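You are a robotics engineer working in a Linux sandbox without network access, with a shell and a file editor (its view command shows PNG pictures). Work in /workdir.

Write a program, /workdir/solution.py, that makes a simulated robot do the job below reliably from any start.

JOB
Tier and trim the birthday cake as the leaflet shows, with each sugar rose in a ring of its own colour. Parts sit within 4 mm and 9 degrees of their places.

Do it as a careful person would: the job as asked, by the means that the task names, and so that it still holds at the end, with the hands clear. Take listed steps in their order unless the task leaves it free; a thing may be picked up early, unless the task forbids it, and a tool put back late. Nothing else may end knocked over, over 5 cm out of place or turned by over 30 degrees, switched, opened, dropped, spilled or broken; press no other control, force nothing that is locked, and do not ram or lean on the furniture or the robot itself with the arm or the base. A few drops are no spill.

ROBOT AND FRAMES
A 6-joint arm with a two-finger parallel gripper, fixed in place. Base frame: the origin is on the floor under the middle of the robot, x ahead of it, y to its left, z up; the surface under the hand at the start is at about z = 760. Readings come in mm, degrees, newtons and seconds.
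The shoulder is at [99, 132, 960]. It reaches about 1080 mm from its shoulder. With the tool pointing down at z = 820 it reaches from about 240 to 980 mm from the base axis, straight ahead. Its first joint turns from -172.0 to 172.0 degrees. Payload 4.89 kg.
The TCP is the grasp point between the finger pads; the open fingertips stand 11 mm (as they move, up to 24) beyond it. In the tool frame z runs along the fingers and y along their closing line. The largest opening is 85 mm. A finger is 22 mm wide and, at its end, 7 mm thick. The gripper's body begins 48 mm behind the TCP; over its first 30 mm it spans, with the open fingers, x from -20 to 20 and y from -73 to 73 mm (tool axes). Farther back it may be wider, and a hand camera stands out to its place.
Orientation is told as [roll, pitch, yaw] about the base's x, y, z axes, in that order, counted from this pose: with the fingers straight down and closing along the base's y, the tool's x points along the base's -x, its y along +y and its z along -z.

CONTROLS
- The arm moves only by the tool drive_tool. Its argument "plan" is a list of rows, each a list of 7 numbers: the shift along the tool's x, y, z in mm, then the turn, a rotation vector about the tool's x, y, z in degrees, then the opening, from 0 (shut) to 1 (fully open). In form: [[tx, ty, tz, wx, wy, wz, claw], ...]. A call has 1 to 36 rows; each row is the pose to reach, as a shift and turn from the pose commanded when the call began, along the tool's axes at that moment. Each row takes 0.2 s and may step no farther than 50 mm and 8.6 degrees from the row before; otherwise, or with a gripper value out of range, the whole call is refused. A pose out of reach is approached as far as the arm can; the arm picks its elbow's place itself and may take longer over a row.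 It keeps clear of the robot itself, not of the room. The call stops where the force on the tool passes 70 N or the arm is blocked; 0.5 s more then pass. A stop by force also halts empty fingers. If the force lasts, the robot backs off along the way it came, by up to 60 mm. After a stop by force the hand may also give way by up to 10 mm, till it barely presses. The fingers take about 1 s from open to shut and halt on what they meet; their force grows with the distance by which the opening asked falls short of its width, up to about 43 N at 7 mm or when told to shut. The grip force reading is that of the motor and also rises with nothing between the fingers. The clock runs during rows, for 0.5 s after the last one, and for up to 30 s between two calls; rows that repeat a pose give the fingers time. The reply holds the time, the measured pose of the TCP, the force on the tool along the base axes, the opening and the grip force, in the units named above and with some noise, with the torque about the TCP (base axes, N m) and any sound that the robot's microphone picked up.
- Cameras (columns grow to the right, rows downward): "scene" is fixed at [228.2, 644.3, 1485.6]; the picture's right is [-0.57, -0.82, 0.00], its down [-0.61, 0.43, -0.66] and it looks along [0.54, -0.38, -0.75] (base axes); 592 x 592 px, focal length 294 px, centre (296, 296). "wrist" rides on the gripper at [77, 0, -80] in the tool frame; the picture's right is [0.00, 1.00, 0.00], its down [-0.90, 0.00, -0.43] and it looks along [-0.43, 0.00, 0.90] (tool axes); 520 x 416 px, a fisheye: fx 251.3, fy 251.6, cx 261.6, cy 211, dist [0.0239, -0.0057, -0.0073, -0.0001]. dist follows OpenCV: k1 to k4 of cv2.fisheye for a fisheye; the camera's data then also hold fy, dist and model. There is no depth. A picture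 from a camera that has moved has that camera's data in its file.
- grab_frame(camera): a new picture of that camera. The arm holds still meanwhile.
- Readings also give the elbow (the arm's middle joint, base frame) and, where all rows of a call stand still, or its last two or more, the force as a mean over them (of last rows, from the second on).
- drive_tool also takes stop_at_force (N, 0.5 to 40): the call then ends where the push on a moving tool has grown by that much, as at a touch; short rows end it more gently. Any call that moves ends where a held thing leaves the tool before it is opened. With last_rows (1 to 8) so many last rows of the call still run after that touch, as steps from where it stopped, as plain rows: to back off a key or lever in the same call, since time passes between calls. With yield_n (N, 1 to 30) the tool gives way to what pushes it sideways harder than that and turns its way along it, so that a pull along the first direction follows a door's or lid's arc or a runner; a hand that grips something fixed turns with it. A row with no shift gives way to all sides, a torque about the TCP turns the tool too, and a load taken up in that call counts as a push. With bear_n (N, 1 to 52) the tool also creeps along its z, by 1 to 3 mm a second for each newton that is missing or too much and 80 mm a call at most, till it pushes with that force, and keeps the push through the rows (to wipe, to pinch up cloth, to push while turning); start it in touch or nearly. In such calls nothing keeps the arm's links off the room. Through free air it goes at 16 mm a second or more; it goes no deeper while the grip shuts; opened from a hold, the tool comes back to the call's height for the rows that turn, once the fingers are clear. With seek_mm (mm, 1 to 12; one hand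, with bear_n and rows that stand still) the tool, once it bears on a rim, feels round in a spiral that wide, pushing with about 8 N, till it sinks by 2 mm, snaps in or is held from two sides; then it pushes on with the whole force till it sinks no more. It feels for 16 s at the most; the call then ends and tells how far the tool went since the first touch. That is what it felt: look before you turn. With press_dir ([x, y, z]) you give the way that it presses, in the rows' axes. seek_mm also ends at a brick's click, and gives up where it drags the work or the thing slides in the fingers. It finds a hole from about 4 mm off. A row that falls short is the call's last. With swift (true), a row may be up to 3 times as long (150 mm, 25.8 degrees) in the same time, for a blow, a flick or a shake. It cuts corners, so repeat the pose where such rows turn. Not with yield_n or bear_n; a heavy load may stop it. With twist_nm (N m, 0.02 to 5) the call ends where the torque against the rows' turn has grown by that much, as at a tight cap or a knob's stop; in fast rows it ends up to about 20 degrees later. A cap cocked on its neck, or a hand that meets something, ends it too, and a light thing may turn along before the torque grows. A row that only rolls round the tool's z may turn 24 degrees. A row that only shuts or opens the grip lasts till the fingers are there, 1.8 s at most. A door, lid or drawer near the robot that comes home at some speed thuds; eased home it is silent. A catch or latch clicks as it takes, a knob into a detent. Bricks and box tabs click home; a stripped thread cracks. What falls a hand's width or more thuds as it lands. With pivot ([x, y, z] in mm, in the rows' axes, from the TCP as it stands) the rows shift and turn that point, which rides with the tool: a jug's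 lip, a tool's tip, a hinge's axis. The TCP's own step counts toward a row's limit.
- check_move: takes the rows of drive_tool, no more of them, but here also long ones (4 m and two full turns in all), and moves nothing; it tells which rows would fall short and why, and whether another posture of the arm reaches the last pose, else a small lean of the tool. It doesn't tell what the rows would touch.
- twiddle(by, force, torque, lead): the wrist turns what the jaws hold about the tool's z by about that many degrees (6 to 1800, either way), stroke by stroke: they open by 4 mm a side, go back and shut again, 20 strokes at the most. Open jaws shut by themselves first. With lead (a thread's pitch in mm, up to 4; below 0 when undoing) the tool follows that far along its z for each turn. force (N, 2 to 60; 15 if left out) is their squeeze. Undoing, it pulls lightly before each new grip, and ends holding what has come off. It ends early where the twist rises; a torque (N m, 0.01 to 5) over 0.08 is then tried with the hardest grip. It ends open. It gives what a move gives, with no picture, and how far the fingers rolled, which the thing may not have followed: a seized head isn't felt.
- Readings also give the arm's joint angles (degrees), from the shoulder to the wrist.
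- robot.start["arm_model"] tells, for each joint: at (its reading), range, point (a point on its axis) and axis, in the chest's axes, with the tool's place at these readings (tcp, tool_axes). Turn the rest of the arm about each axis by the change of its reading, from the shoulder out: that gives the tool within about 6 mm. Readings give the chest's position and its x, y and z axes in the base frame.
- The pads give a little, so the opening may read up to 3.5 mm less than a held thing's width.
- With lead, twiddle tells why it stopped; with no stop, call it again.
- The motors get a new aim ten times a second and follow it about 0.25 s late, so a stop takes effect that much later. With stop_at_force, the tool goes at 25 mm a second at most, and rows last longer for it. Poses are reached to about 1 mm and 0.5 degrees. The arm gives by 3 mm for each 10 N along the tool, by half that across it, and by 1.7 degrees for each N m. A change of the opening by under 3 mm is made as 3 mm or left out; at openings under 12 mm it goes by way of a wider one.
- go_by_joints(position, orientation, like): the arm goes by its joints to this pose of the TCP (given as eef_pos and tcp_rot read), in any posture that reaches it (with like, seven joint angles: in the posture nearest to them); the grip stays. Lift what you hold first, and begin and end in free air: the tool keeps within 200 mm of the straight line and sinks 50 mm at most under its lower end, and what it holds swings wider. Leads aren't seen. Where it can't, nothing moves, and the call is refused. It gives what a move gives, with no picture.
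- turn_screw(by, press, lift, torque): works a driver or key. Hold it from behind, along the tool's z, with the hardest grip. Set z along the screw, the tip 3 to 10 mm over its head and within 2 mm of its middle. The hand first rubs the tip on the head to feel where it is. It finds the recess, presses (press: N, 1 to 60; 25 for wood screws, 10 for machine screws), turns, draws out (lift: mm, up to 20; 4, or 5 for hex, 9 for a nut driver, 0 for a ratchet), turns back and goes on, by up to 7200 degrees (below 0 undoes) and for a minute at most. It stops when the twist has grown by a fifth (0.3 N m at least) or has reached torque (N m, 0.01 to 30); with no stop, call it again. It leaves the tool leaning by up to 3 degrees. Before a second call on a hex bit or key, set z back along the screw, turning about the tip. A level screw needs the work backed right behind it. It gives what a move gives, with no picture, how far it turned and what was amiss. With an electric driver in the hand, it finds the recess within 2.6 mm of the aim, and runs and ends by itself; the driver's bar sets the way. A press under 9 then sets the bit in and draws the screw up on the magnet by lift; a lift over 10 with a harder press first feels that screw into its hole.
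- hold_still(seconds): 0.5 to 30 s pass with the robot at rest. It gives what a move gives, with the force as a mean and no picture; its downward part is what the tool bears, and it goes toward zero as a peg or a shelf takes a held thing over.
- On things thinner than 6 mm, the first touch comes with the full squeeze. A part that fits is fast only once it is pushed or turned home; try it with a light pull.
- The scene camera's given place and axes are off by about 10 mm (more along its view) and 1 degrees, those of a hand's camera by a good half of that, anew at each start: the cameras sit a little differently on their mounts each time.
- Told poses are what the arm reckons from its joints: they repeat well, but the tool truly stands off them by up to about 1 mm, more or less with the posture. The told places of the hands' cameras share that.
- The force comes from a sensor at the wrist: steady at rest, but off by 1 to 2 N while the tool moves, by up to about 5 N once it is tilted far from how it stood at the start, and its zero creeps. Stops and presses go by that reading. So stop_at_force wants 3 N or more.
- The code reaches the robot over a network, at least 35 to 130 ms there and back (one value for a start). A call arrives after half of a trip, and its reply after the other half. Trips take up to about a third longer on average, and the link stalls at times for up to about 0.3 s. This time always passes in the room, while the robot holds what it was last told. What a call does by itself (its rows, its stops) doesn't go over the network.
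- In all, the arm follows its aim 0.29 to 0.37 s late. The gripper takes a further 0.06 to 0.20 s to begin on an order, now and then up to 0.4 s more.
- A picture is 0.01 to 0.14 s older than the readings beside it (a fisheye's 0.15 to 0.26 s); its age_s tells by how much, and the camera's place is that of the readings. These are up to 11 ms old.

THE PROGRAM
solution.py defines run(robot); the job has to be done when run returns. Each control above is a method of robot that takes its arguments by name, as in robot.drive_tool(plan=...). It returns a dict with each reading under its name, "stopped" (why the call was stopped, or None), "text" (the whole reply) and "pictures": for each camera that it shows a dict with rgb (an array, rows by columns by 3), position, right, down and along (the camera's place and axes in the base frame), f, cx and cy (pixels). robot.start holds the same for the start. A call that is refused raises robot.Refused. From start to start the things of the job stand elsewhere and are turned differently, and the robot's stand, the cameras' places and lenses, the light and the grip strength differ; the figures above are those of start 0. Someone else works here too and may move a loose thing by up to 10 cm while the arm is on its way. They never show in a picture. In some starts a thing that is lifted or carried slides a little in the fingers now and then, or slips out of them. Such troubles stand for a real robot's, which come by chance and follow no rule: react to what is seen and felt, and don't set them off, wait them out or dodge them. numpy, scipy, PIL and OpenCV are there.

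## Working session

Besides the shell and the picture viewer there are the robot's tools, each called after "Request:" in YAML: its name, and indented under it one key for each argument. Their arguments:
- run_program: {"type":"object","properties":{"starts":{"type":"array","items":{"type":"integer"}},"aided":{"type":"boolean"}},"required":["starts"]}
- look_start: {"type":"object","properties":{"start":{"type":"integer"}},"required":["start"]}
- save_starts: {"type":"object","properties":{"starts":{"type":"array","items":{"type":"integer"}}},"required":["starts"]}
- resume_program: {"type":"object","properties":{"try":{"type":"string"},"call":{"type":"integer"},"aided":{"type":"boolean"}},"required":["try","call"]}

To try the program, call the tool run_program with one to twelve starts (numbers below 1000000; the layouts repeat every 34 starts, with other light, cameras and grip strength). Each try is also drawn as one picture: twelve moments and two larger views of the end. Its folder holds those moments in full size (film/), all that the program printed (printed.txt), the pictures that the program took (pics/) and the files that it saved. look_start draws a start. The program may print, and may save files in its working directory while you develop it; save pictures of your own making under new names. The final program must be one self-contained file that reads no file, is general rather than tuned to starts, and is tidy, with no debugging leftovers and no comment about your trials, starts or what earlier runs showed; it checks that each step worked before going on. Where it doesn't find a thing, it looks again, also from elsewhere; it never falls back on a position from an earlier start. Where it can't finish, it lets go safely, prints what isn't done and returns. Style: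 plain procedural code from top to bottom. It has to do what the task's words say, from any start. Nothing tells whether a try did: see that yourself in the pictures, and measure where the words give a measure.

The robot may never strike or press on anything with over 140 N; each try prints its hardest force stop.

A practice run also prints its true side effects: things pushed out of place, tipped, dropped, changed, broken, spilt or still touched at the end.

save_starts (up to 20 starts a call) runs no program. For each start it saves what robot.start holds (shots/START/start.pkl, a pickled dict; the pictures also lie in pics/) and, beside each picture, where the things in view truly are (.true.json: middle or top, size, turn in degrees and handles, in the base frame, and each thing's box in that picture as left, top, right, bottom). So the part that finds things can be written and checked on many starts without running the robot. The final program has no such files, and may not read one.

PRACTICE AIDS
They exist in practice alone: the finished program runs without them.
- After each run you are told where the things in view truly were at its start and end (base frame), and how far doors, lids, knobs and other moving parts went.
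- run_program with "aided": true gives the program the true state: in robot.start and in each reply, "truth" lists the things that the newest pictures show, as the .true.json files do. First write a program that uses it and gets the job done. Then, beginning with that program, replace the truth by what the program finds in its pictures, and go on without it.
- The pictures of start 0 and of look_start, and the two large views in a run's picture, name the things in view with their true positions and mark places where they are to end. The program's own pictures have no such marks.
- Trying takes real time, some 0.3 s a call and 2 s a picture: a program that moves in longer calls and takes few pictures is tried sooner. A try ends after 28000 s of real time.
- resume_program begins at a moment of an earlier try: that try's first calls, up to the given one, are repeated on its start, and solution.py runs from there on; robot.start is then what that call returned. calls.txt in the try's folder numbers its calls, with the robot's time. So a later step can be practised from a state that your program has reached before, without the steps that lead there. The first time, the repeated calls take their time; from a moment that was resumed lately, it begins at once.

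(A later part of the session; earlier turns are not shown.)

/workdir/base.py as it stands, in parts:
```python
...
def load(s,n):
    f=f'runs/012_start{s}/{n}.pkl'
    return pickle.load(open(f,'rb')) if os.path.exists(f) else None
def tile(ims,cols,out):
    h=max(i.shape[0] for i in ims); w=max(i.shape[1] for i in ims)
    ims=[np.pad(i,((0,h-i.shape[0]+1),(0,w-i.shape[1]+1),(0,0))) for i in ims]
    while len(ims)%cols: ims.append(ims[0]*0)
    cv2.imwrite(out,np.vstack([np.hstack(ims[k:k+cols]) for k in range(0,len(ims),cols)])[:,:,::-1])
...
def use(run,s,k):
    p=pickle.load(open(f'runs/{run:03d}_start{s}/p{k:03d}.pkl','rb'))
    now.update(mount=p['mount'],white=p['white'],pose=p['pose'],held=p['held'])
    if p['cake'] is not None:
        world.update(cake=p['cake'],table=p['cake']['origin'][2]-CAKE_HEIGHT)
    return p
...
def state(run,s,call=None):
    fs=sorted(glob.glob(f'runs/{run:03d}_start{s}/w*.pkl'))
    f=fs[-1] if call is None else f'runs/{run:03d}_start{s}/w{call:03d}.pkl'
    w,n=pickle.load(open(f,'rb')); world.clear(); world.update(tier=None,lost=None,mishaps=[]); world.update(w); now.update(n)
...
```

```bash
cd /workdir && for d in $(ls -d runs/*/); do if [ -f $d/log.txt ] && grep -q squeeze $d/log.txt; then echo "$(basename $d | sed 's/start//') $(grep 'squeeze' $d/log.txt | cut -d' ' -f3- | tr -d ',' | tr '\n' '|')"; fi; done | cut -c1-200
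```

```text
013_0 12.0 8.7 13.2|12.73 4.6 14.0|12.1 8.8 13.2|12.87 4.8 14.0|
013_11 12.0 4.9 14.4|11.47 4.9 14.1|10.93 5.5 14.1|
013_2 12.0 7.8 13.1|
013_5 12.0 5.7 13.6|
014_1 12.0 5.2 14.1|
014_3 12.0 7.0 13.7|
014_4 12.0 7.9 13.1|
014_6 12.0 9.6 13.2|13.0 2.0 13.9|12.0 5.9 12.9|
014_7 12.0 6.9 13.5|
018_40 13.3 [3.8 3.4 2.9] 14.8|12.8 [4.4 4.4 3.9] 14.4|
018_42 13.3 [2.7 2.8 2.5] 15.1|12.8 [3.5 2.8 4.0] 14.8|12.3 [3.6 3.6 4.0] 14.4|12.0 [4.5 4.1 3.6] 14.4|11.7 [5.2 4.3 5.0] 14.4|
018_47 13.3 [3.6 2.9 2.8] 14.7|12.8 [4.9 4.8 4.4] 14.4|
018_54 13.3 [4.6 3.7 3.0] 14.4|13.0 [3.6 3.7 3.4] 14.4|12.7 [6.0 3.4 4.2] 14.0|12.4 [6.1 6.1 5.8] 14.0|
018_56 13.3 [3.8 3.2 3.6] 14.8|13.0 [4.9 4.2 4.6] 14.4|
022_12 13.3 [3.3 3.9 3.1] 14.5|12.8 [3.4 3.2 3.3] 14.5|12.3 [4.4 4.9 4.8] 14.5|
023_104 13.3 [3.2 3.6 3.0] 14.4|12.8 [4.6 4.4 5.0] 14.4|
023_107 13.3 [3.5 3.4 3.6] 14.4|12.8 [3.9 3.6 3.3] 14.4|12.5 [4.5 3.6 4.4] 14.4|
023_109 13.3 [1.8 3.3 3.0] 14.3|12.8 [5.1 5.0 4.7] 14.1|
023_111 13.3 [4.1 3.3 3.7] 14.9|13.0 [3.6 4.0 3.7] 14.5|12.7 [5.3 5.2 4.5] 14.5|
023_112 13.3 [3.7 3.7 3.4] 14.4|13.0 [3.0 2.8 2.8] 14.8|12.5 [5.0 4.5 3.9] 14.4|
023_113 13.3 [3.1 3.3 2.9] 14.7|12.8 [3.6 3.2 3.0] 14.7|12.3 [4.9 4.7 4.8] 14.5|
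023_117 13.3 [4.5 4.7 4.0] 14.8|
023_120 13.3 [4.0 3.3 3.3] 14.7|12.8 [4.4 4.6 4.4] 14.5|13.3 [3.3 3.4 3.1] 14.7|12.8 [4.3 4.5 4.4] 14.5|
025_0 13.3 [5.6 5.3 5.4] 14.0|
025_16 13.3 [4.9 4.5 4.9] 14.1|
026_137 13.3 [3.5 3.0 3.1] 14.8|12.8 [3.3 3.2 3.2] 14.8|12.3 [5.2 4.3 4.8] 14.4|
026_139 13.3 [3.4 3.4 3.3] 14.7|12.8 [4.7 4.9 4.5] 14.5|
026_140 13.3 [3.2 2.8 3.1] 14.8|12.8 [4.0 3.6 3.8] 14.8|12.5 [4.9 4.3 4.5] 14.4|
026_142 13.3 [3.2 3.8 3.0] 14.3|12.8 [5.2 5.0 5.1] 14.3|
026_144 13.3 [5.3 5.1 5.3] 14.3|
026_148 13.3 [4.8 4.6 4.9] 14.0|
026_150 13.3 [13.0 1.5 18.9] 12.3|13.3 [2.1 1.6 1.9] 14.3|12.8 [34.5 3.3 2.6] 14.1|12.3 [5.2 5.4 5.3] 13.2|13.3 [5.2 5.7 6.0] 14.1|13.3 [4.8 4.6 5.7] 14.3|13.3 [6.2 6.1 5.9] 14.1|
026_153 13.3 [31.6 14.5 0.8] 14.4|
026_155 13.3 [4.6 3.3 3.8] 14.4|13.0 [2.7 3.5 3.5] 14.0|12.5 [4.0 4.4 4.7] 14.0|
026_156 13.3 [4.0 4.3 4.3] 14.5|
026_157 13.3 [4.0 3.4 2.6] 22.9|12.8 [4.9 4.7 5.2] 13.6|13.3 [4.1 4.9 4.6] 13.9|
026_158 13.3 [2.9 2.4 2.6] 15.1|12.8 [3.6 4.1 3.0] 14.8|12.5 [4.3 4.2 4.8] 14.8|
```

```bash
cd /workdir && awk '$1>=882 && $1<=960' runs/026_start153/log.txt | cut -c1-120 | head -30; cat > a5.py <<'E'
from base import *
state(26,153,486)
ims=[]
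for k in range(int(sys.argv[1]),int(sys.argv[2])):
    p=use(26,153,k); ims.append(cv2.resize(p['rgb'],None,fx=0.6,fy=0.6,interpolation=cv2.INTER_AREA))
tile(ims,4,'v/a.png')
E
```

```text
882 SETBACK the tier slipped out
882   pic 127 [671.0, 268.0, 1023.0, -1.0, -0.0]
882 HAND setback not in truth
883 state 486 tier white
885   pic 128 [690.0, 268.0, 1028.0, 0.0, 3.0]
891   pic 129 [701.0, 286.0, 1009.0, -150.0, 6.0]
894   pic 130 [670.0, 303.0, 1010.0, -90.0, 6.0]
894 search [0.5, 0.3, 112.0] []
896   pic 131 [670.0, 303.0, 1010.0, -90.0, 6.0]
901   pic 132 [636.0, 260.0, 1009.0, 15.0, 6.0]
906   pic 133 [687.0, 238.0, 1009.0, 120.0, 6.0]
906 search [0.1, 0.8, 112.0] []
909   pic 134 [597.0, 387.0, 921.0, 120.0, 6.0]
914   pic 135 [546.0, 409.0, 922.0, 15.0, 6.0]
918   pic 136 [580.0, 453.0, 922.0, -90.0, 6.0]
918 search [-90.0, 150.0, 25.0] []
922   pic 137 [580.0, 153.0, 923.0, -90.0, 6.0]
927   pic 138 [546.0, 109.0, 922.0, 15.0, 6.0]
932   pic 139 [597.0, 87.0, 922.0, 120.0, 6.0]
932 search [-90.0, -150.0, 25.0] []
936   pic 140 [799.0, 384.0, 922.0, 105.0, 6.0]
941   pic 141 [756.0, 418.0, 922.0, -0.0, 6.0]
946   pic 142 [799.0, 452.0, 922.0, -105.0, 6.0]
946 search [120.0, 150.0, 25.0] []
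949   pic 143 [800.0, 152.0, 922.0, -105.0, 6.0]
954   pic 144 [755.0, 118.0, 922.0, -0.0, 6.0]
959   pic 145 [799.0, 84.0, 922.0, 105.0, 6.0]
959 search [120.0, -150.0, 25.0] []
```

```bash
cd /workdir && cat > solution.py <<'E'
import numpy as np
def run(robot):
    def g(w,n=1): return robot.drive_tool(plan=[[0,0,0,0,0,0,w/85]]*n)
    def f(r): return '%.1f/%.1f%s'%(r['grip_width'],r['gripper_force'],'!' if r['stopped'] else '')
    for w in (12.9,12.7,12.5,12.3):
        for pre in (22,22,18,18,30):
            t=g(pre,2)['t']; r=g(w); out=[f(r)]; t=r['t']-t
            for k in range(3): out.append(f(robot.hold_still(seconds=0.5)))
            print(w,pre,'%.1fs'%t,*out)
    g(30,2)
E
```

```text
(no output)
```

Request:
resume_program:
  try: "026_start153"
  call: 474

```text
start 153: the program ran to its end; ended at 998 s after 101 calls; force stops 0; side effects: tc top broken; picture: runs/028_start153/film.png
truly, at the start (base frame, mm): bottom cake tier middle [670.0, 266.0, 803.0], turned -91.0 degrees; sugar rose middle [573.0, 59.0, 789.0], turned -91.0 degrees; sugar rose middle [571.0, -49.0, 789.0], turned -91.0 degrees; sugar rose middle [498.0, 5.0, 780.0], turned -138.0 degrees; sugar rose middle [865.0, -127.0, 780.0], turned 122.0 degrees; sugar rose middle [856.0, -23.0, 780.0], turned 109.0 degrees; sugar rose middle [678.0, -95.0, 784.0], turned 97.0 degrees; sugar rose middle [628.0, 58.0, 789.0], turned -91.0 degrees; sugar rose middle [626.0, -50.0, 789.0], turned -91.0 degrees; cake pillar middle [770.0, 640.0, 819.0], turned -91.0 degrees; cake pillar middle [769.0, 584.0, 819.0], turned -91.0 degrees; cake pillar middle [768.0, 528.0, 819.0], turned -91.0 degrees; cake pillar middle [768.0, 472.0, 819.0], turned -91.0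 degrees; top cake tier middle [584.0, 592.0, 812.0], turned 158.0 degrees; cake bell middle [695.0, -23.0, 789.0], turned -91.0 degrees; cake candle middle [763.0, 57.0, 807.0], turned -91.0 degrees
truly, at the end (base frame, mm): bottom cake tier middle [670.0, 266.0, 803.0], turned -91.0 degrees; sugar rose middle [733.0, 202.0, 846.0], turned -91.0 degrees; sugar rose middle [608.0, 332.0, 846.0], turned -90.0 degrees; sugar rose middle [606.0, 205.0, 846.0], turned 119.0 degrees; sugar rose middle [670.0, 178.0, 846.0], turned 111.0 degrees; sugar rose middle [759.0, 267.0, 846.0], turned 96.0 degrees; sugar rose middle [581.0, 268.0, 846.0], turned -91.0 degrees; cake pillar middle [638.0, 235.0, 850.0], turned -91.0 degrees; cake pillar middle [638.0, 301.0, 850.0], turned -90.0 degrees; cake pillar middle [704.0, 300.0, 850.0], turned -90.0 degrees; cake pillar middle [703.0, 235.0, 850.0], turned -91.0 degrees; top cake tier middle [584.0, 591.0, 812.0], turned 158.0 degrees; cake bell middle [695.0, -23.0, 789.0], turned -91.0 degrees; cake candle middle [763.0, 57.0, 807.0], turned -91.0 degrees; cake candle middle [762.0, 3.0, 807.0], turned -91.0 degrees; cake candle middle [761.0, -51.0, 807.0], turned -91.0 degrees
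12.9 22 1.4s 14.1/10.3 12.0/39.4 13.6/14.5 17.6/1.2
12.9 22 2.4s 15.2/1.3! 13.6/3.6 13.1/2.4 13.1/2.8
12.9 18 1.2s 13.6/8.5 22.7/0.1 12.8/17.0 13.6/10.4
12.9 18 1.2s 13.6/8.0 22.7/0.2 13.6/1.8 13.6/1.8
12.9 30 1.3s 13.6/4.8 13.1/2.2 13.1/1.9 13.1/2.9
12.7 22 1.2s 13.6/5.7 13.1/3.6 13.1/2.5 13.1/3.0
12.7 22 3.0s 14.4/2.0! 13.1/3.0 13.1/3.2 13.1/2.3
12.7 18 1.2s 13.6/8.0 22.4/0.0 12.0/35.5 13.6/5.4
12.7 18 1.2s 13.6/4.9 13.1/3.5 13.1/2.7 13.1/2.0
12.7 30 2.8s 20.8/0.9! 12.5/22.7 13.6/4.4 13.1/2.9
12.5 22 1.4s 13.6/5.1 12.8/3.6 12.8/2.7 12.8/3.0
12.5 22 2.6s 14.1/0.9! 19.2/0.0 12.8/5.4 13.6/2.2
12.5 18 1.2s 13.6/4.5 13.1/2.9 12.8/1.9 12.8/2.1
12.5 18 2.0s 22.4/0.7 13.1/3.8 12.8/2.9 12.8/2.6
12.5 30 2.4s 13.6/4.6! 12.8/2.8 12.8/2.6 12.8/2.5
12.3 22 2.4s 21.1/0.1! 13.1/3.4 12.8/2.3 12.8/2.2
12.3 22 1.4s 13.1/8.6 22.1/0.0 12.5/15.3 13.1/10.4
12.3 18 2.1s 19.5/1.1! 12.0/30.1 13.1/3.3 12.8/2.3
12.3 18 1.2s 13.1/5.4 12.8/3.7 12.8/2.7 12.8/2.1
12.3 30 2.5s 13.6/2.7! 13.1/1.3 13.1/1.5 13.1/1.7
```

```bash
cd /workdir && cat > solution.py <<'E'
import numpy as np
def run(robot):
    def g(w,n=1,dz=0): return robot.drive_tool(plan=[[0,0,dz,0,0,0,w/85]]*n)
    def f(r): return '%.1f:%.1f/%.1f%s'%(r['t']-t0,r['grip_width'],r['gripper_force'],'!' if r.get('stopped') else '')
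    t0=g(22,3)['t']
    r=g(13.3,1,0.6); out=[f(r)]
    for k in range(45): out.append(f(robot.grab_frame(camera='wrist')))
    print(*out)
    out=[]
    for k in range(3):
        out.append(f(robot.hold_still(seconds=0.5)))
        for k in range(5): out.append(f(robot.grab_frame(camera='wrist')))
    print(*out)
    g(30,2)
E
```

```text
(no output)
```

Request:
resume_program:
  try: "026_start153"
  call: 474

```text
start 153: the program crashed; ended at 868 s after 3 calls; force stops 0; side effects: tc top is still touched; picture: runs/029_start153/film.png
truly, at the start (base frame, mm): bottom cake tier middle [670.0, 266.0, 803.0], turned -91.0 degrees; sugar rose middle [573.0, 59.0, 789.0], turned -91.0 degrees; sugar rose middle [571.0, -49.0, 789.0], turned -91.0 degrees; sugar rose middle [498.0, 5.0, 780.0], turned -138.0 degrees; sugar rose middle [865.0, -127.0, 780.0], turned 122.0 degrees; sugar rose middle [856.0, -23.0, 780.0], turned 109.0 degrees; sugar rose middle [678.0, -95.0, 784.0], turned 97.0 degrees; sugar rose middle [628.0, 58.0, 789.0], turned -91.0 degrees; sugar rose middle [626.0, -50.0, 789.0], turned -91.0 degrees; cake pillar middle [770.0, 640.0, 819.0], turned -91.0 degrees; cake pillar middle [769.0, 584.0, 819.0], turned -91.0 degrees; cake pillar middle [768.0, 528.0, 819.0], turned -91.0 degrees; cake pillar middle [768.0, 472.0, 819.0], turned -91.0 degrees; top cake tier middle [584.0, 592.0, 812.0], turned 158.0 degrees; cake bell middle [695.0, -23.0, 789.0], turned -91.0 degrees; cake candle middle [763.0, 57.0, 807.0], turned -91.0 degrees
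truly, at the end (base frame, mm): bottom cake tier middle [670.0, 266.0, 803.0], turned -91.0 degrees; sugar rose middle [733.0, 202.0, 846.0], turned -91.0 degrees; sugar rose middle [608.0, 332.0, 846.0], turned -90.0 degrees; sugar rose middle [606.0, 205.0, 846.0], turned 119.0 degrees; sugar rose middle [670.0, 178.0, 846.0], turned 111.0 degrees; sugar rose middle [759.0, 267.0, 846.0], turned 96.0 degrees; sugar rose middle [581.0, 268.0, 846.0], turned -91.0 degrees; cake pillar middle [638.0, 235.0, 850.0], turned -91.0 degrees; cake pillar middle [638.0, 301.0, 850.0], turned -90.0 degrees; cake pillar middle [703.0, 235.0, 850.0], turned -91.0 degrees; top cake tier middle [584.0, 592.0, 812.0], turned 158.0 degrees; cake bell middle [695.0, -23.0, 789.0], turned -91.0 degrees; cake candle middle [763.0, 57.0, 807.0], turned -91.0 degrees; cake candle middle [762.0, 3.0, 807.0], turned -91.0 degrees; cake candle middle [761.0, -51.0, 807.0], turned -91.0 degrees; cake candle middle [761.0, -105.0, 807.0], turned -91.0 degrees
Traceback (most recent call last):
  File "solution.py", line 7, in run
    for k in range(45): out.append(f(robot.grab_frame(camera='wrist')))
                                   ~^^^^^^^^^^^^^^^^^^^^^^^^^^^^^^^^^^
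  File "solution.py", line 4, in f
    def f(r): return '%.1f:%.1f/%.1f%s'%(r['t']-t0,r['grip_width'],r['gripper_force'],'!' if r.get('stopped') else '')
                                         ~^^^^^
KeyError: 't'
```

```bash
cd /workdir && cat > solution.py <<'E'
import numpy as np,pickle
def run(robot):
    def g(w,n=1,dz=0): return robot.drive_tool(plan=[[0,0,dz,0,0,0,w/85]]*n)
    def f(r): return '%.1f:%.1f/%.1f%s'%(r['t']-t0,r['grip_width'],r['gripper_force'],'!' if r.get('stopped') else '')
    t0=g(22,3)['t']
    r=g(13.3,1,0.6); print(f(r))
    ims=[robot.grab_frame(camera='wrist')['pictures']['wrist']['rgb'] for k in range(60)]
    print(f(robot.hold_still(seconds=0.5)))
    pickle.dump(ims,open('ims.pkl','wb'))
    g(30,2)
E
```

```text
(no output)
```

Request:
resume_program:
  try: "026_start153"
  call: 474

```text
start 153: the program ran to its end; ended at 878 s after 64 calls; force stops 0; side effects: none; picture: runs/030_start153/film.png
truly, at the start (base frame, mm): bottom cake tier middle [670.0, 266.0, 803.0], turned -91.0 degrees; sugar rose middle [573.0, 59.0, 789.0], turned -91.0 degrees; sugar rose middle [571.0, -49.0, 789.0], turned -91.0 degrees; sugar rose middle [498.0, 5.0, 780.0], turned -138.0 degrees; sugar rose middle [865.0, -127.0, 780.0], turned 122.0 degrees; sugar rose middle [856.0, -23.0, 780.0], turned 109.0 degrees; sugar rose middle [678.0, -95.0, 784.0], turned 97.0 degrees; sugar rose middle [628.0, 58.0, 789.0], turned -91.0 degrees; sugar rose middle [626.0, -50.0, 789.0], turned -91.0 degrees; cake pillar middle [770.0, 640.0, 819.0], turned -91.0 degrees; cake pillar middle [769.0, 584.0, 819.0], turned -91.0 degrees; cake pillar middle [768.0, 528.0, 819.0], turned -91.0 degrees; cake pillar middle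 [768.0, 472.0, 819.0], turned -91.0 degrees; top cake tier middle [584.0, 592.0, 812.0], turned 158.0 degrees; cake bell middle [695.0, -23.0, 789.0], turned -91.0 degrees; cake candle middle [763.0, 57.0, 807.0], turned -91.0 degrees
truly, at the end (base frame, mm): bottom cake tier middle [670.0, 266.0, 803.0], turned -91.0 degrees; sugar rose middle [733.0, 202.0, 846.0], turned -91.0 degrees; sugar rose middle [608.0, 332.0, 846.0], turned -90.0 degrees; sugar rose middle [606.0, 205.0, 846.0], turned 119.0 degrees; sugar rose middle [670.0, 178.0, 846.0], turned 111.0 degrees; sugar rose middle [759.0, 267.0, 846.0], turned 96.0 degrees; sugar rose middle [581.0, 268.0, 846.0], turned -91.0 degrees; cake pillar middle [638.0, 235.0, 850.0], turned -91.0 degrees; cake pillar middle [638.0, 301.0, 850.0], turned -90.0 degrees; cake pillar middle [703.0, 235.0, 850.0], turned -91.0 degrees; top cake tier middle [584.0, 592.0, 812.0], turned 158.0 degrees; cake bell middle [695.0, -23.0, 789.0], turned -91.0 degrees; cake candle middle [763.0, 57.0, 807.0], turned -91.0 degrees; cake candle middle [762.0, 3.0, 807.0], turned -91.0 degrees; cake candle middle [761.0, -51.0, 807.0], turned -91.0 degrees; cake candle middle [761.0, -105.0, 807.0], turned -91.0 degrees
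2.4:12.0/0.1
11.8:14.1/2.4
```

```bash
cd /workdir && cat > a6.py <<'E'
from base import *
ims=pickle.load(open(sys.argv[1]+'/ims.pkl','rb'))
a=ims[0]; 
sl=np.stack([i[215:222,200:325].mean(0) for i in ims]).astype(np.uint8)
sl=cv2.resize(sl,None,fx=5,fy=8,interpolation=cv2.INTER_NEAREST)
tile([a,sl],2,'v/a.png')
E
python a6.py runs/030_start153; cat runs/030_start153/calls.txt | tail -66 | awk '{printf "%s ",$2}'
```

```text
860.9 863.4 865.0 867.4 867.5 867.7 867.8 867.9 868.1 868.2 868.4 868.5 868.6 868.8 868.9 869.0 869.2 869.3 869.5 869.6 869.7 869.9 870.0 870.2 870.3 870.4 870.6 870.7 870.8 871.0 871.1 871.3 871.4 871.5 871.7 871.8 871.9 872.1 872.2 872.3 872.5 872.6 872.7 872.9 873.0 873.1 873.3 873.4 873.5 873.7 873.8 873.9 874.1 874.2 874.3 874.5 874.6 874.7 874.9 875.0 875.1 875.3 875.4 875.6 876.8 878.4 
```

View /workdir/v/a.png

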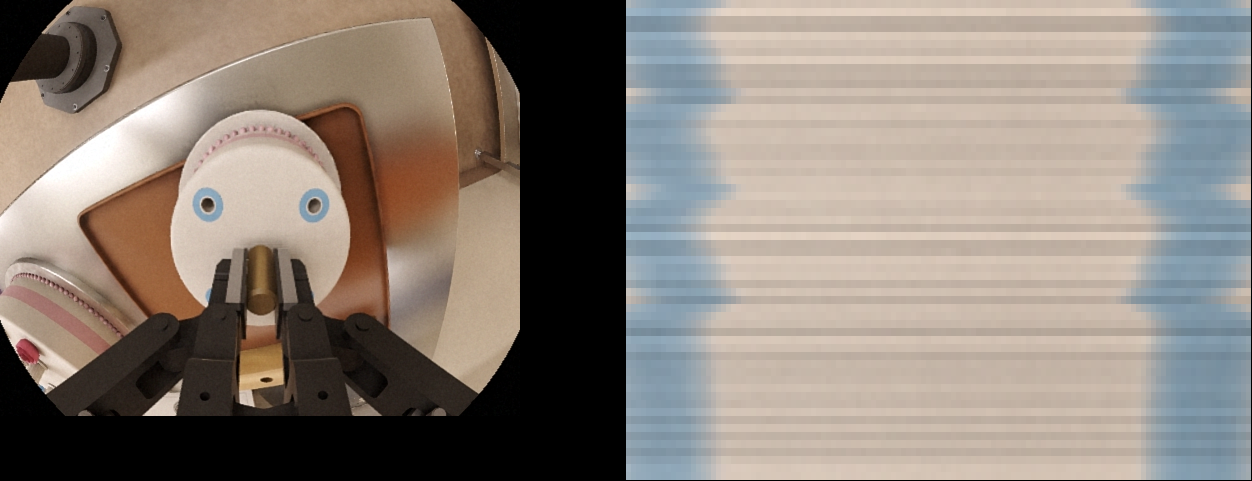

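```bash
cd /workdir && cat > a6.py <<'E'
from base import *
ims=pickle.load(open(sys.argv[1]+'/ims.pkl','rb'))
s1=np.stack([i[278:284,205:320].mean(0) for i in ims]).astype(np.uint8)
s2=np.stack([i[180:330,258:264].mean(1) for i in ims]).astype(np.uint8)
s3=np.stack([i[90:230,205:211].mean(1) for i in ims]).astype(np.uint8)
tile([cv2.resize(s,None,fx=3,fy=8,interpolation=cv2.INTER_NEAREST) for s in (s1,s2,s3)],3,'v/a.png')
E
python a6.py runs/030_start153
```

```text
(no output)
```

View /workdir/v/a.png

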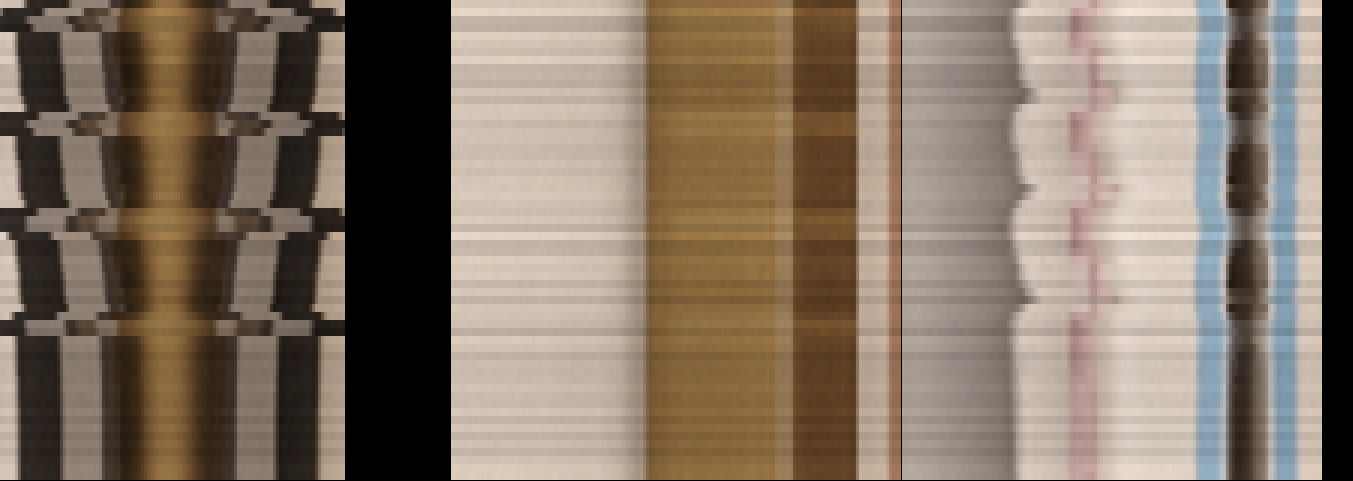

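```bash
cd /workdir && python - <<'E'
import glob,re,numpy as np,os
for d in sorted(glob.glob('runs/02[356]_start*')+glob.glob('runs/018_*')):
    L=open(d+'/log.txt').read().split('\n')
    g=[l.split() for l in L if len(l.split())>2 and l.split()[1]=='grip']
    rig=[float(x[3]) for x in g if float(x[2])>20]; pw=[float(x[2]) for x in g if 22<float(x[2])<24.5]; rw=[float(x[2]) for x in g if 26<float(x[2])<28]
    sq=[l for l in L if ' squeeze ' in l]
    if not sq: continue
    C=[l.split() for l in open(d+'/calls.txt') if l[0].isdigit()]
    dt=[float(b[1])-float(a[1]) for a,b in zip(C,C[1:]) if b[3]=='grab_frame']
    print(os.path.basename(d)[:3],d.split('start')[1],'F %.0f'%np.median(rig),'pw %.1f rw %.1f'%(np.mean(pw),np.mean(rw)),'lat %.2f'%np.percentile(dt,50),'%.3f'%np.mean(np.clip(dt,0,0.3)),sq[0].split(' ',2)[2])
E
```

```text
018 40 F 21 pw 22.8 rw 26.9 lat 0.00 0.047 13.3 [3.8, 3.4, 2.9] 14.8
018 42 F 16 pw 23.2 rw 26.9 lat 0.10 0.054 13.3 [2.7, 2.8, 2.5] 15.1
018 47 F 26 pw 23.5 rw 26.8 lat 0.00 0.046 13.3 [3.6, 2.9, 2.8] 14.7
018 54 F 31 pw 22.9 rw 26.9 lat 0.10 0.059 13.3 [4.6, 3.7, 3.0] 14.4
018 56 F 20 pw 23.4 rw 26.9 lat 0.10 0.093 13.3 [3.8, 3.2, 3.6] 14.8
023 104 F 31 pw 23.4 rw 26.8 lat 0.10 0.107 13.3 [3.2, 3.6, 3.0] 14.4
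023 107 F 28 pw 23.3 rw 26.8 lat 0.10 0.086 13.3 [3.5, 3.4, 3.6] 14.4
023 109 F 24 pw 23.2 rw 27.0 lat 0.00 0.051 13.3 [1.8, 3.3, 3.0] 14.3
023 111 F 24 pw 23.8 rw 26.8 lat 0.10 0.066 13.3 [4.1, 3.3, 3.7] 14.9
023 112 F 18 pw 23.2 rw 26.8 lat 0.05 0.051 13.3 [3.7, 3.7, 3.4] 14.4
023 113 F 17 pw 22.8 rw 26.8 lat 0.10 0.055 13.3 [3.1, 3.3, 2.9] 14.7
023 117 F 25 pw 23.2 rw 26.3 lat 0.10 0.055 13.3 [4.5, 4.7, 4.0] 14.8
023 120 F 21 pw 23.2 rw 27.1 lat 0.10 0.111 13.3 [4.0, 3.3, 3.3] 14.7
025 0 F 42 pw 23.0 rw 26.9 lat 0.00 0.051 13.3 [5.6, 5.3, 5.4] 14.0
025 16 F 29 pw 23.2 rw 26.8 lat 0.10 0.058 13.3 [4.9, 4.5, 4.9] 14.1
026 137 F 17 pw 23.5 rw 26.9 lat 0.10 0.063 13.3 [3.5, 3.0, 3.1] 14.8
026 139 F 23 pw 23.5 rw 26.8 lat 0.10 0.094 13.3 [3.4, 3.4, 3.3] 14.7
026 140 F 20 pw 23.2 rw 26.8 lat 0.10 0.070 13.3 [3.2, 2.8, 3.1] 14.8
026 142 F 27 pw 23.2 rw 26.9 lat 0.10 0.056 13.3 [3.2, 3.8, 3.0] 14.3
026 144 F 42 pw 23.1 rw 26.9 lat 0.10 0.096 13.3 [5.3, 5.1, 5.3] 14.3
026 148 F 30 pw 23.3 rw 26.8 lat 0.00 0.042 13.3 [4.8, 4.6, 4.9] 14.0
026 150 F 37 pw 23.5 rw 26.8 lat 0.10 0.098 13.3 [13.0, 1.5, 18.9] 12.3
026 153 F 39 pw 23.2 rw 26.8 lat 0.10 0.136 13.3 [31.6, 14.5, 0.8] 14.4
026 155 F 24 pw 23.5 rw 26.9 lat 0.15 0.152 13.3 [4.6, 3.3, 3.8] 14.4
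026 156 F 30 pw 22.8 rw 26.5 lat 0.10 0.128 13.3 [4.0, 4.3, 4.3] 14.5
026 157 F 38 pw 23.2 rw 26.7 lat 0.10 0.101 13.3 [4.0, 3.4, 2.6] 22.9
026 158 F 19 pw 23.6 rw 26.8 lat 0.10 0.074 13.3 [2.9, 2.4, 2.6] 15.1
```

```bash
cd /workdir && cat > solution.py <<'E'
import numpy as np
def run(robot):
    def g(w,n=1): return robot.drive_tool(plan=[[0,0,0,0,0,0,w/85]]*n)
    def f(r): return '%.1f/%.1f%s'%(r['grip_width'],r['gripper_force'],'!' if r['stopped'] else '')
    for w in (15,14.6,14.2,14.2,13.9,13.9,13.6,13.6,14.2):
        t=g(19,2)['t']; r=g(w); out=[f(r)]; t=r['t']-t
        for k in range(4): out.append(f(robot.hold_still(seconds=0.5)))
        print(w,'%.1fs'%t,*out)
    g(30,2)
E
```

```text
(no output)
```

Request:
resume_program:
  try: "026_start153"
  call: 474

```text
start 153: the program ran to its end; ended at 931 s after 55 calls; force stops 0; side effects: none; picture: runs/031_start153/film.png
truly, at the start (base frame, mm): bottom cake tier middle [670.0, 266.0, 803.0], turned -91.0 degrees; sugar rose middle [573.0, 59.0, 789.0], turned -91.0 degrees; sugar rose middle [571.0, -49.0, 789.0], turned -91.0 degrees; sugar rose middle [498.0, 5.0, 780.0], turned -138.0 degrees; sugar rose middle [865.0, -127.0, 780.0], turned 122.0 degrees; sugar rose middle [856.0, -23.0, 780.0], turned 109.0 degrees; sugar rose middle [678.0, -95.0, 784.0], turned 97.0 degrees; sugar rose middle [628.0, 58.0, 789.0], turned -91.0 degrees; sugar rose middle [626.0, -50.0, 789.0], turned -91.0 degrees; cake pillar middle [770.0, 640.0, 819.0], turned -91.0 degrees; cake pillar middle [769.0, 584.0, 819.0], turned -91.0 degrees; cake pillar middle [768.0, 528.0, 819.0], turned -91.0 degrees; cake pillar middle [768.0, 472.0, 819.0], turned -91.0 degrees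; top cake tier middle [584.0, 592.0, 812.0], turned 158.0 degrees; cake bell middle [695.0, -23.0, 789.0], turned -91.0 degrees; cake candle middle [763.0, 57.0, 807.0], turned -91.0 degrees
truly, at the end (base frame, mm): bottom cake tier middle [670.0, 266.0, 803.0], turned -91.0 degrees; sugar rose middle [733.0, 202.0, 846.0], turned -91.0 degrees; sugar rose middle [608.0, 332.0, 846.0], turned -90.0 degrees; sugar rose middle [606.0, 205.0, 846.0], turned 119.0 degrees; sugar rose middle [670.0, 178.0, 846.0], turned 111.0 degrees; sugar rose middle [759.0, 267.0, 846.0], turned 96.0 degrees; sugar rose middle [581.0, 268.0, 846.0], turned -91.0 degrees; cake pillar middle [638.0, 235.0, 850.0], turned -91.0 degrees; cake pillar middle [638.0, 301.0, 850.0], turned -90.0 degrees; cake pillar middle [703.0, 235.0, 850.0], turned -91.0 degrees; top cake tier middle [584.0, 592.0, 812.0], turned 158.0 degrees; cake bell middle [695.0, -23.0, 789.0], turned -91.0 degrees; cake candle middle [763.0, 57.0, 807.0], turned -91.0 degrees; cake candle middle [762.0, 3.0, 807.0], turned -91.0 degrees; cake candle middle [761.0, -51.0, 807.0], turned -91.0 degrees; cake candle middle [761.0, -105.0, 807.0], turned -91.0 degrees
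15 1.2s 15.7/1.1 15.7/0.7 15.7/1.0 15.7/0.6 15.7/0.6
14.6 1.7s 15.2/2.4 15.2/1.3 15.2/1.6 14.7/1.0 14.7/1.8
14.2 1.2s 15.2/4.5 14.7/2.5 14.7/1.9 14.7/2.0 14.4/1.5
14.2 2.4s 15.2/2.7! 24.3/0.5 14.4/1.7 15.2/4.0 14.7/2.1
13.9 1.2s 15.2/5.9 14.4/3.2 14.4/2.9 14.4/2.2 14.4/2.7
13.9 1.2s 14.7/8.0 14.1/4.2 14.1/4.5 14.1/3.7 14.1/4.1
13.6 1.4s 14.4/6.3 14.1/4.3 14.1/4.4 14.1/3.3 14.1/4.2
13.6 1.4s 14.4/6.9 14.1/4.1 14.1/3.8 14.1/4.2 14.1/4.3
14.2 1.2s 15.2/5.0 14.4/2.9 14.4/2.4 14.4/2.7 14.4/2.4
```

Request:
resume_program:
  try: "026_start150"
  call: 496

```text
start 150: the program ran to its end; ended at 951 s after 55 calls; force stops 0; side effects: none; picture: runs/032_start150/film.png
truly, at the start (base frame, mm): bottom cake tier middle [600.0, 337.0, 803.0], turned -91.0 degrees; sugar rose middle [502.0, 130.0, 789.0], turned -91.0 degrees; sugar rose middle [501.0, 22.0, 789.0], turned -91.0 degrees; sugar rose middle [785.0, -7.0, 780.0], turned -179.0 degrees; sugar rose middle [614.0, -1.0, 784.0], turned 127.0 degrees; sugar rose middle [469.0, 77.0, 784.0], turned 31.0 degrees; sugar rose middle [461.0, -12.0, 777.0], turned -89.0 degrees; sugar rose middle [557.0, 129.0, 789.0], turned -91.0 degrees; sugar rose middle [586.0, -46.0, 784.0], turned -161.0 degrees; cake pillar middle [701.0, 708.0, 819.0], turned -93.0 degrees; cake pillar middle [699.0, 652.0, 819.0], turned -93.0 degrees; cake pillar middle [696.0, 597.0, 819.0], turned -93.0 degrees; cake pillar middle [693.0, 541.0, 819.0], turned -93.0 degrees; top cake tier middle [536.0, 677.0, 812.0], turned -37.0 degrees; cake bell middle [649.0, 41.0, 789.0], turned 43.0 degrees; cake candle middle [692.0, 127.0, 807.0], turned -91.0 degrees
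truly, at the end (base frame, mm): bottom cake tier middle [600.0, 337.0, 803.0], turned -91.0 degrees; sugar rose middle [536.0, 403.0, 846.0], turned -90.0 degrees; sugar rose middle [535.0, 275.0, 846.0], turned -90.0 degrees; sugar rose middle [600.0, 428.0, 846.0], turned -91.0 degrees; sugar rose middle [510.0, 339.0, 846.0], turned -159.0 degrees; cake pillar middle [567.0, 371.0, 850.0], turned -102.0 degrees; cake pillar middle [566.0, 307.0, 850.0], turned -94.0 degrees; cake pillar middle [632.0, 371.0, 850.0], turned -93.0 degrees; top cake tier middle [536.0, 677.0, 812.0], turned -37.0 degrees; cake candle middle [690.0, -35.0, 807.0], turned -91.0 degrees; pillar tray middle [602.0, 629.0, 779.0], turned -93.0 degrees
15 1.1s 15.6/2.0 15.6/0.9 15.6/0.6 15.6/1.0 15.6/1.0
14.6 1.1s 15.2/3.5 15.2/2.3 15.2/2.6 15.2/2.0 15.2/1.0
14.2 1.1s 15.2/4.2 14.7/3.2 14.7/2.6 14.7/2.7 14.7/2.7
14.2 1.1s 14.7/7.8 24.0/0.1 14.3/1.4 15.2/2.0 15.2/1.1
13.9 1.3s 14.3/6.9 22.4/0.6 14.1/16.7 14.7/3.6 14.3/2.5
13.9 1.1s 14.7/5.0 14.3/3.3 14.3/2.8 14.3/3.0 14.3/2.6
13.6 1.1s 14.7/5.1 14.3/3.6 14.3/3.0 14.3/3.0 14.3/2.6
13.6 1.1s 14.7/5.7 14.3/4.2 14.1/3.5 14.1/3.5 14.1/3.5
14.2 1.1s 14.7/3.4 14.7/2.2 14.7/1.8 14.7/1.6 14.7/1.7
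```

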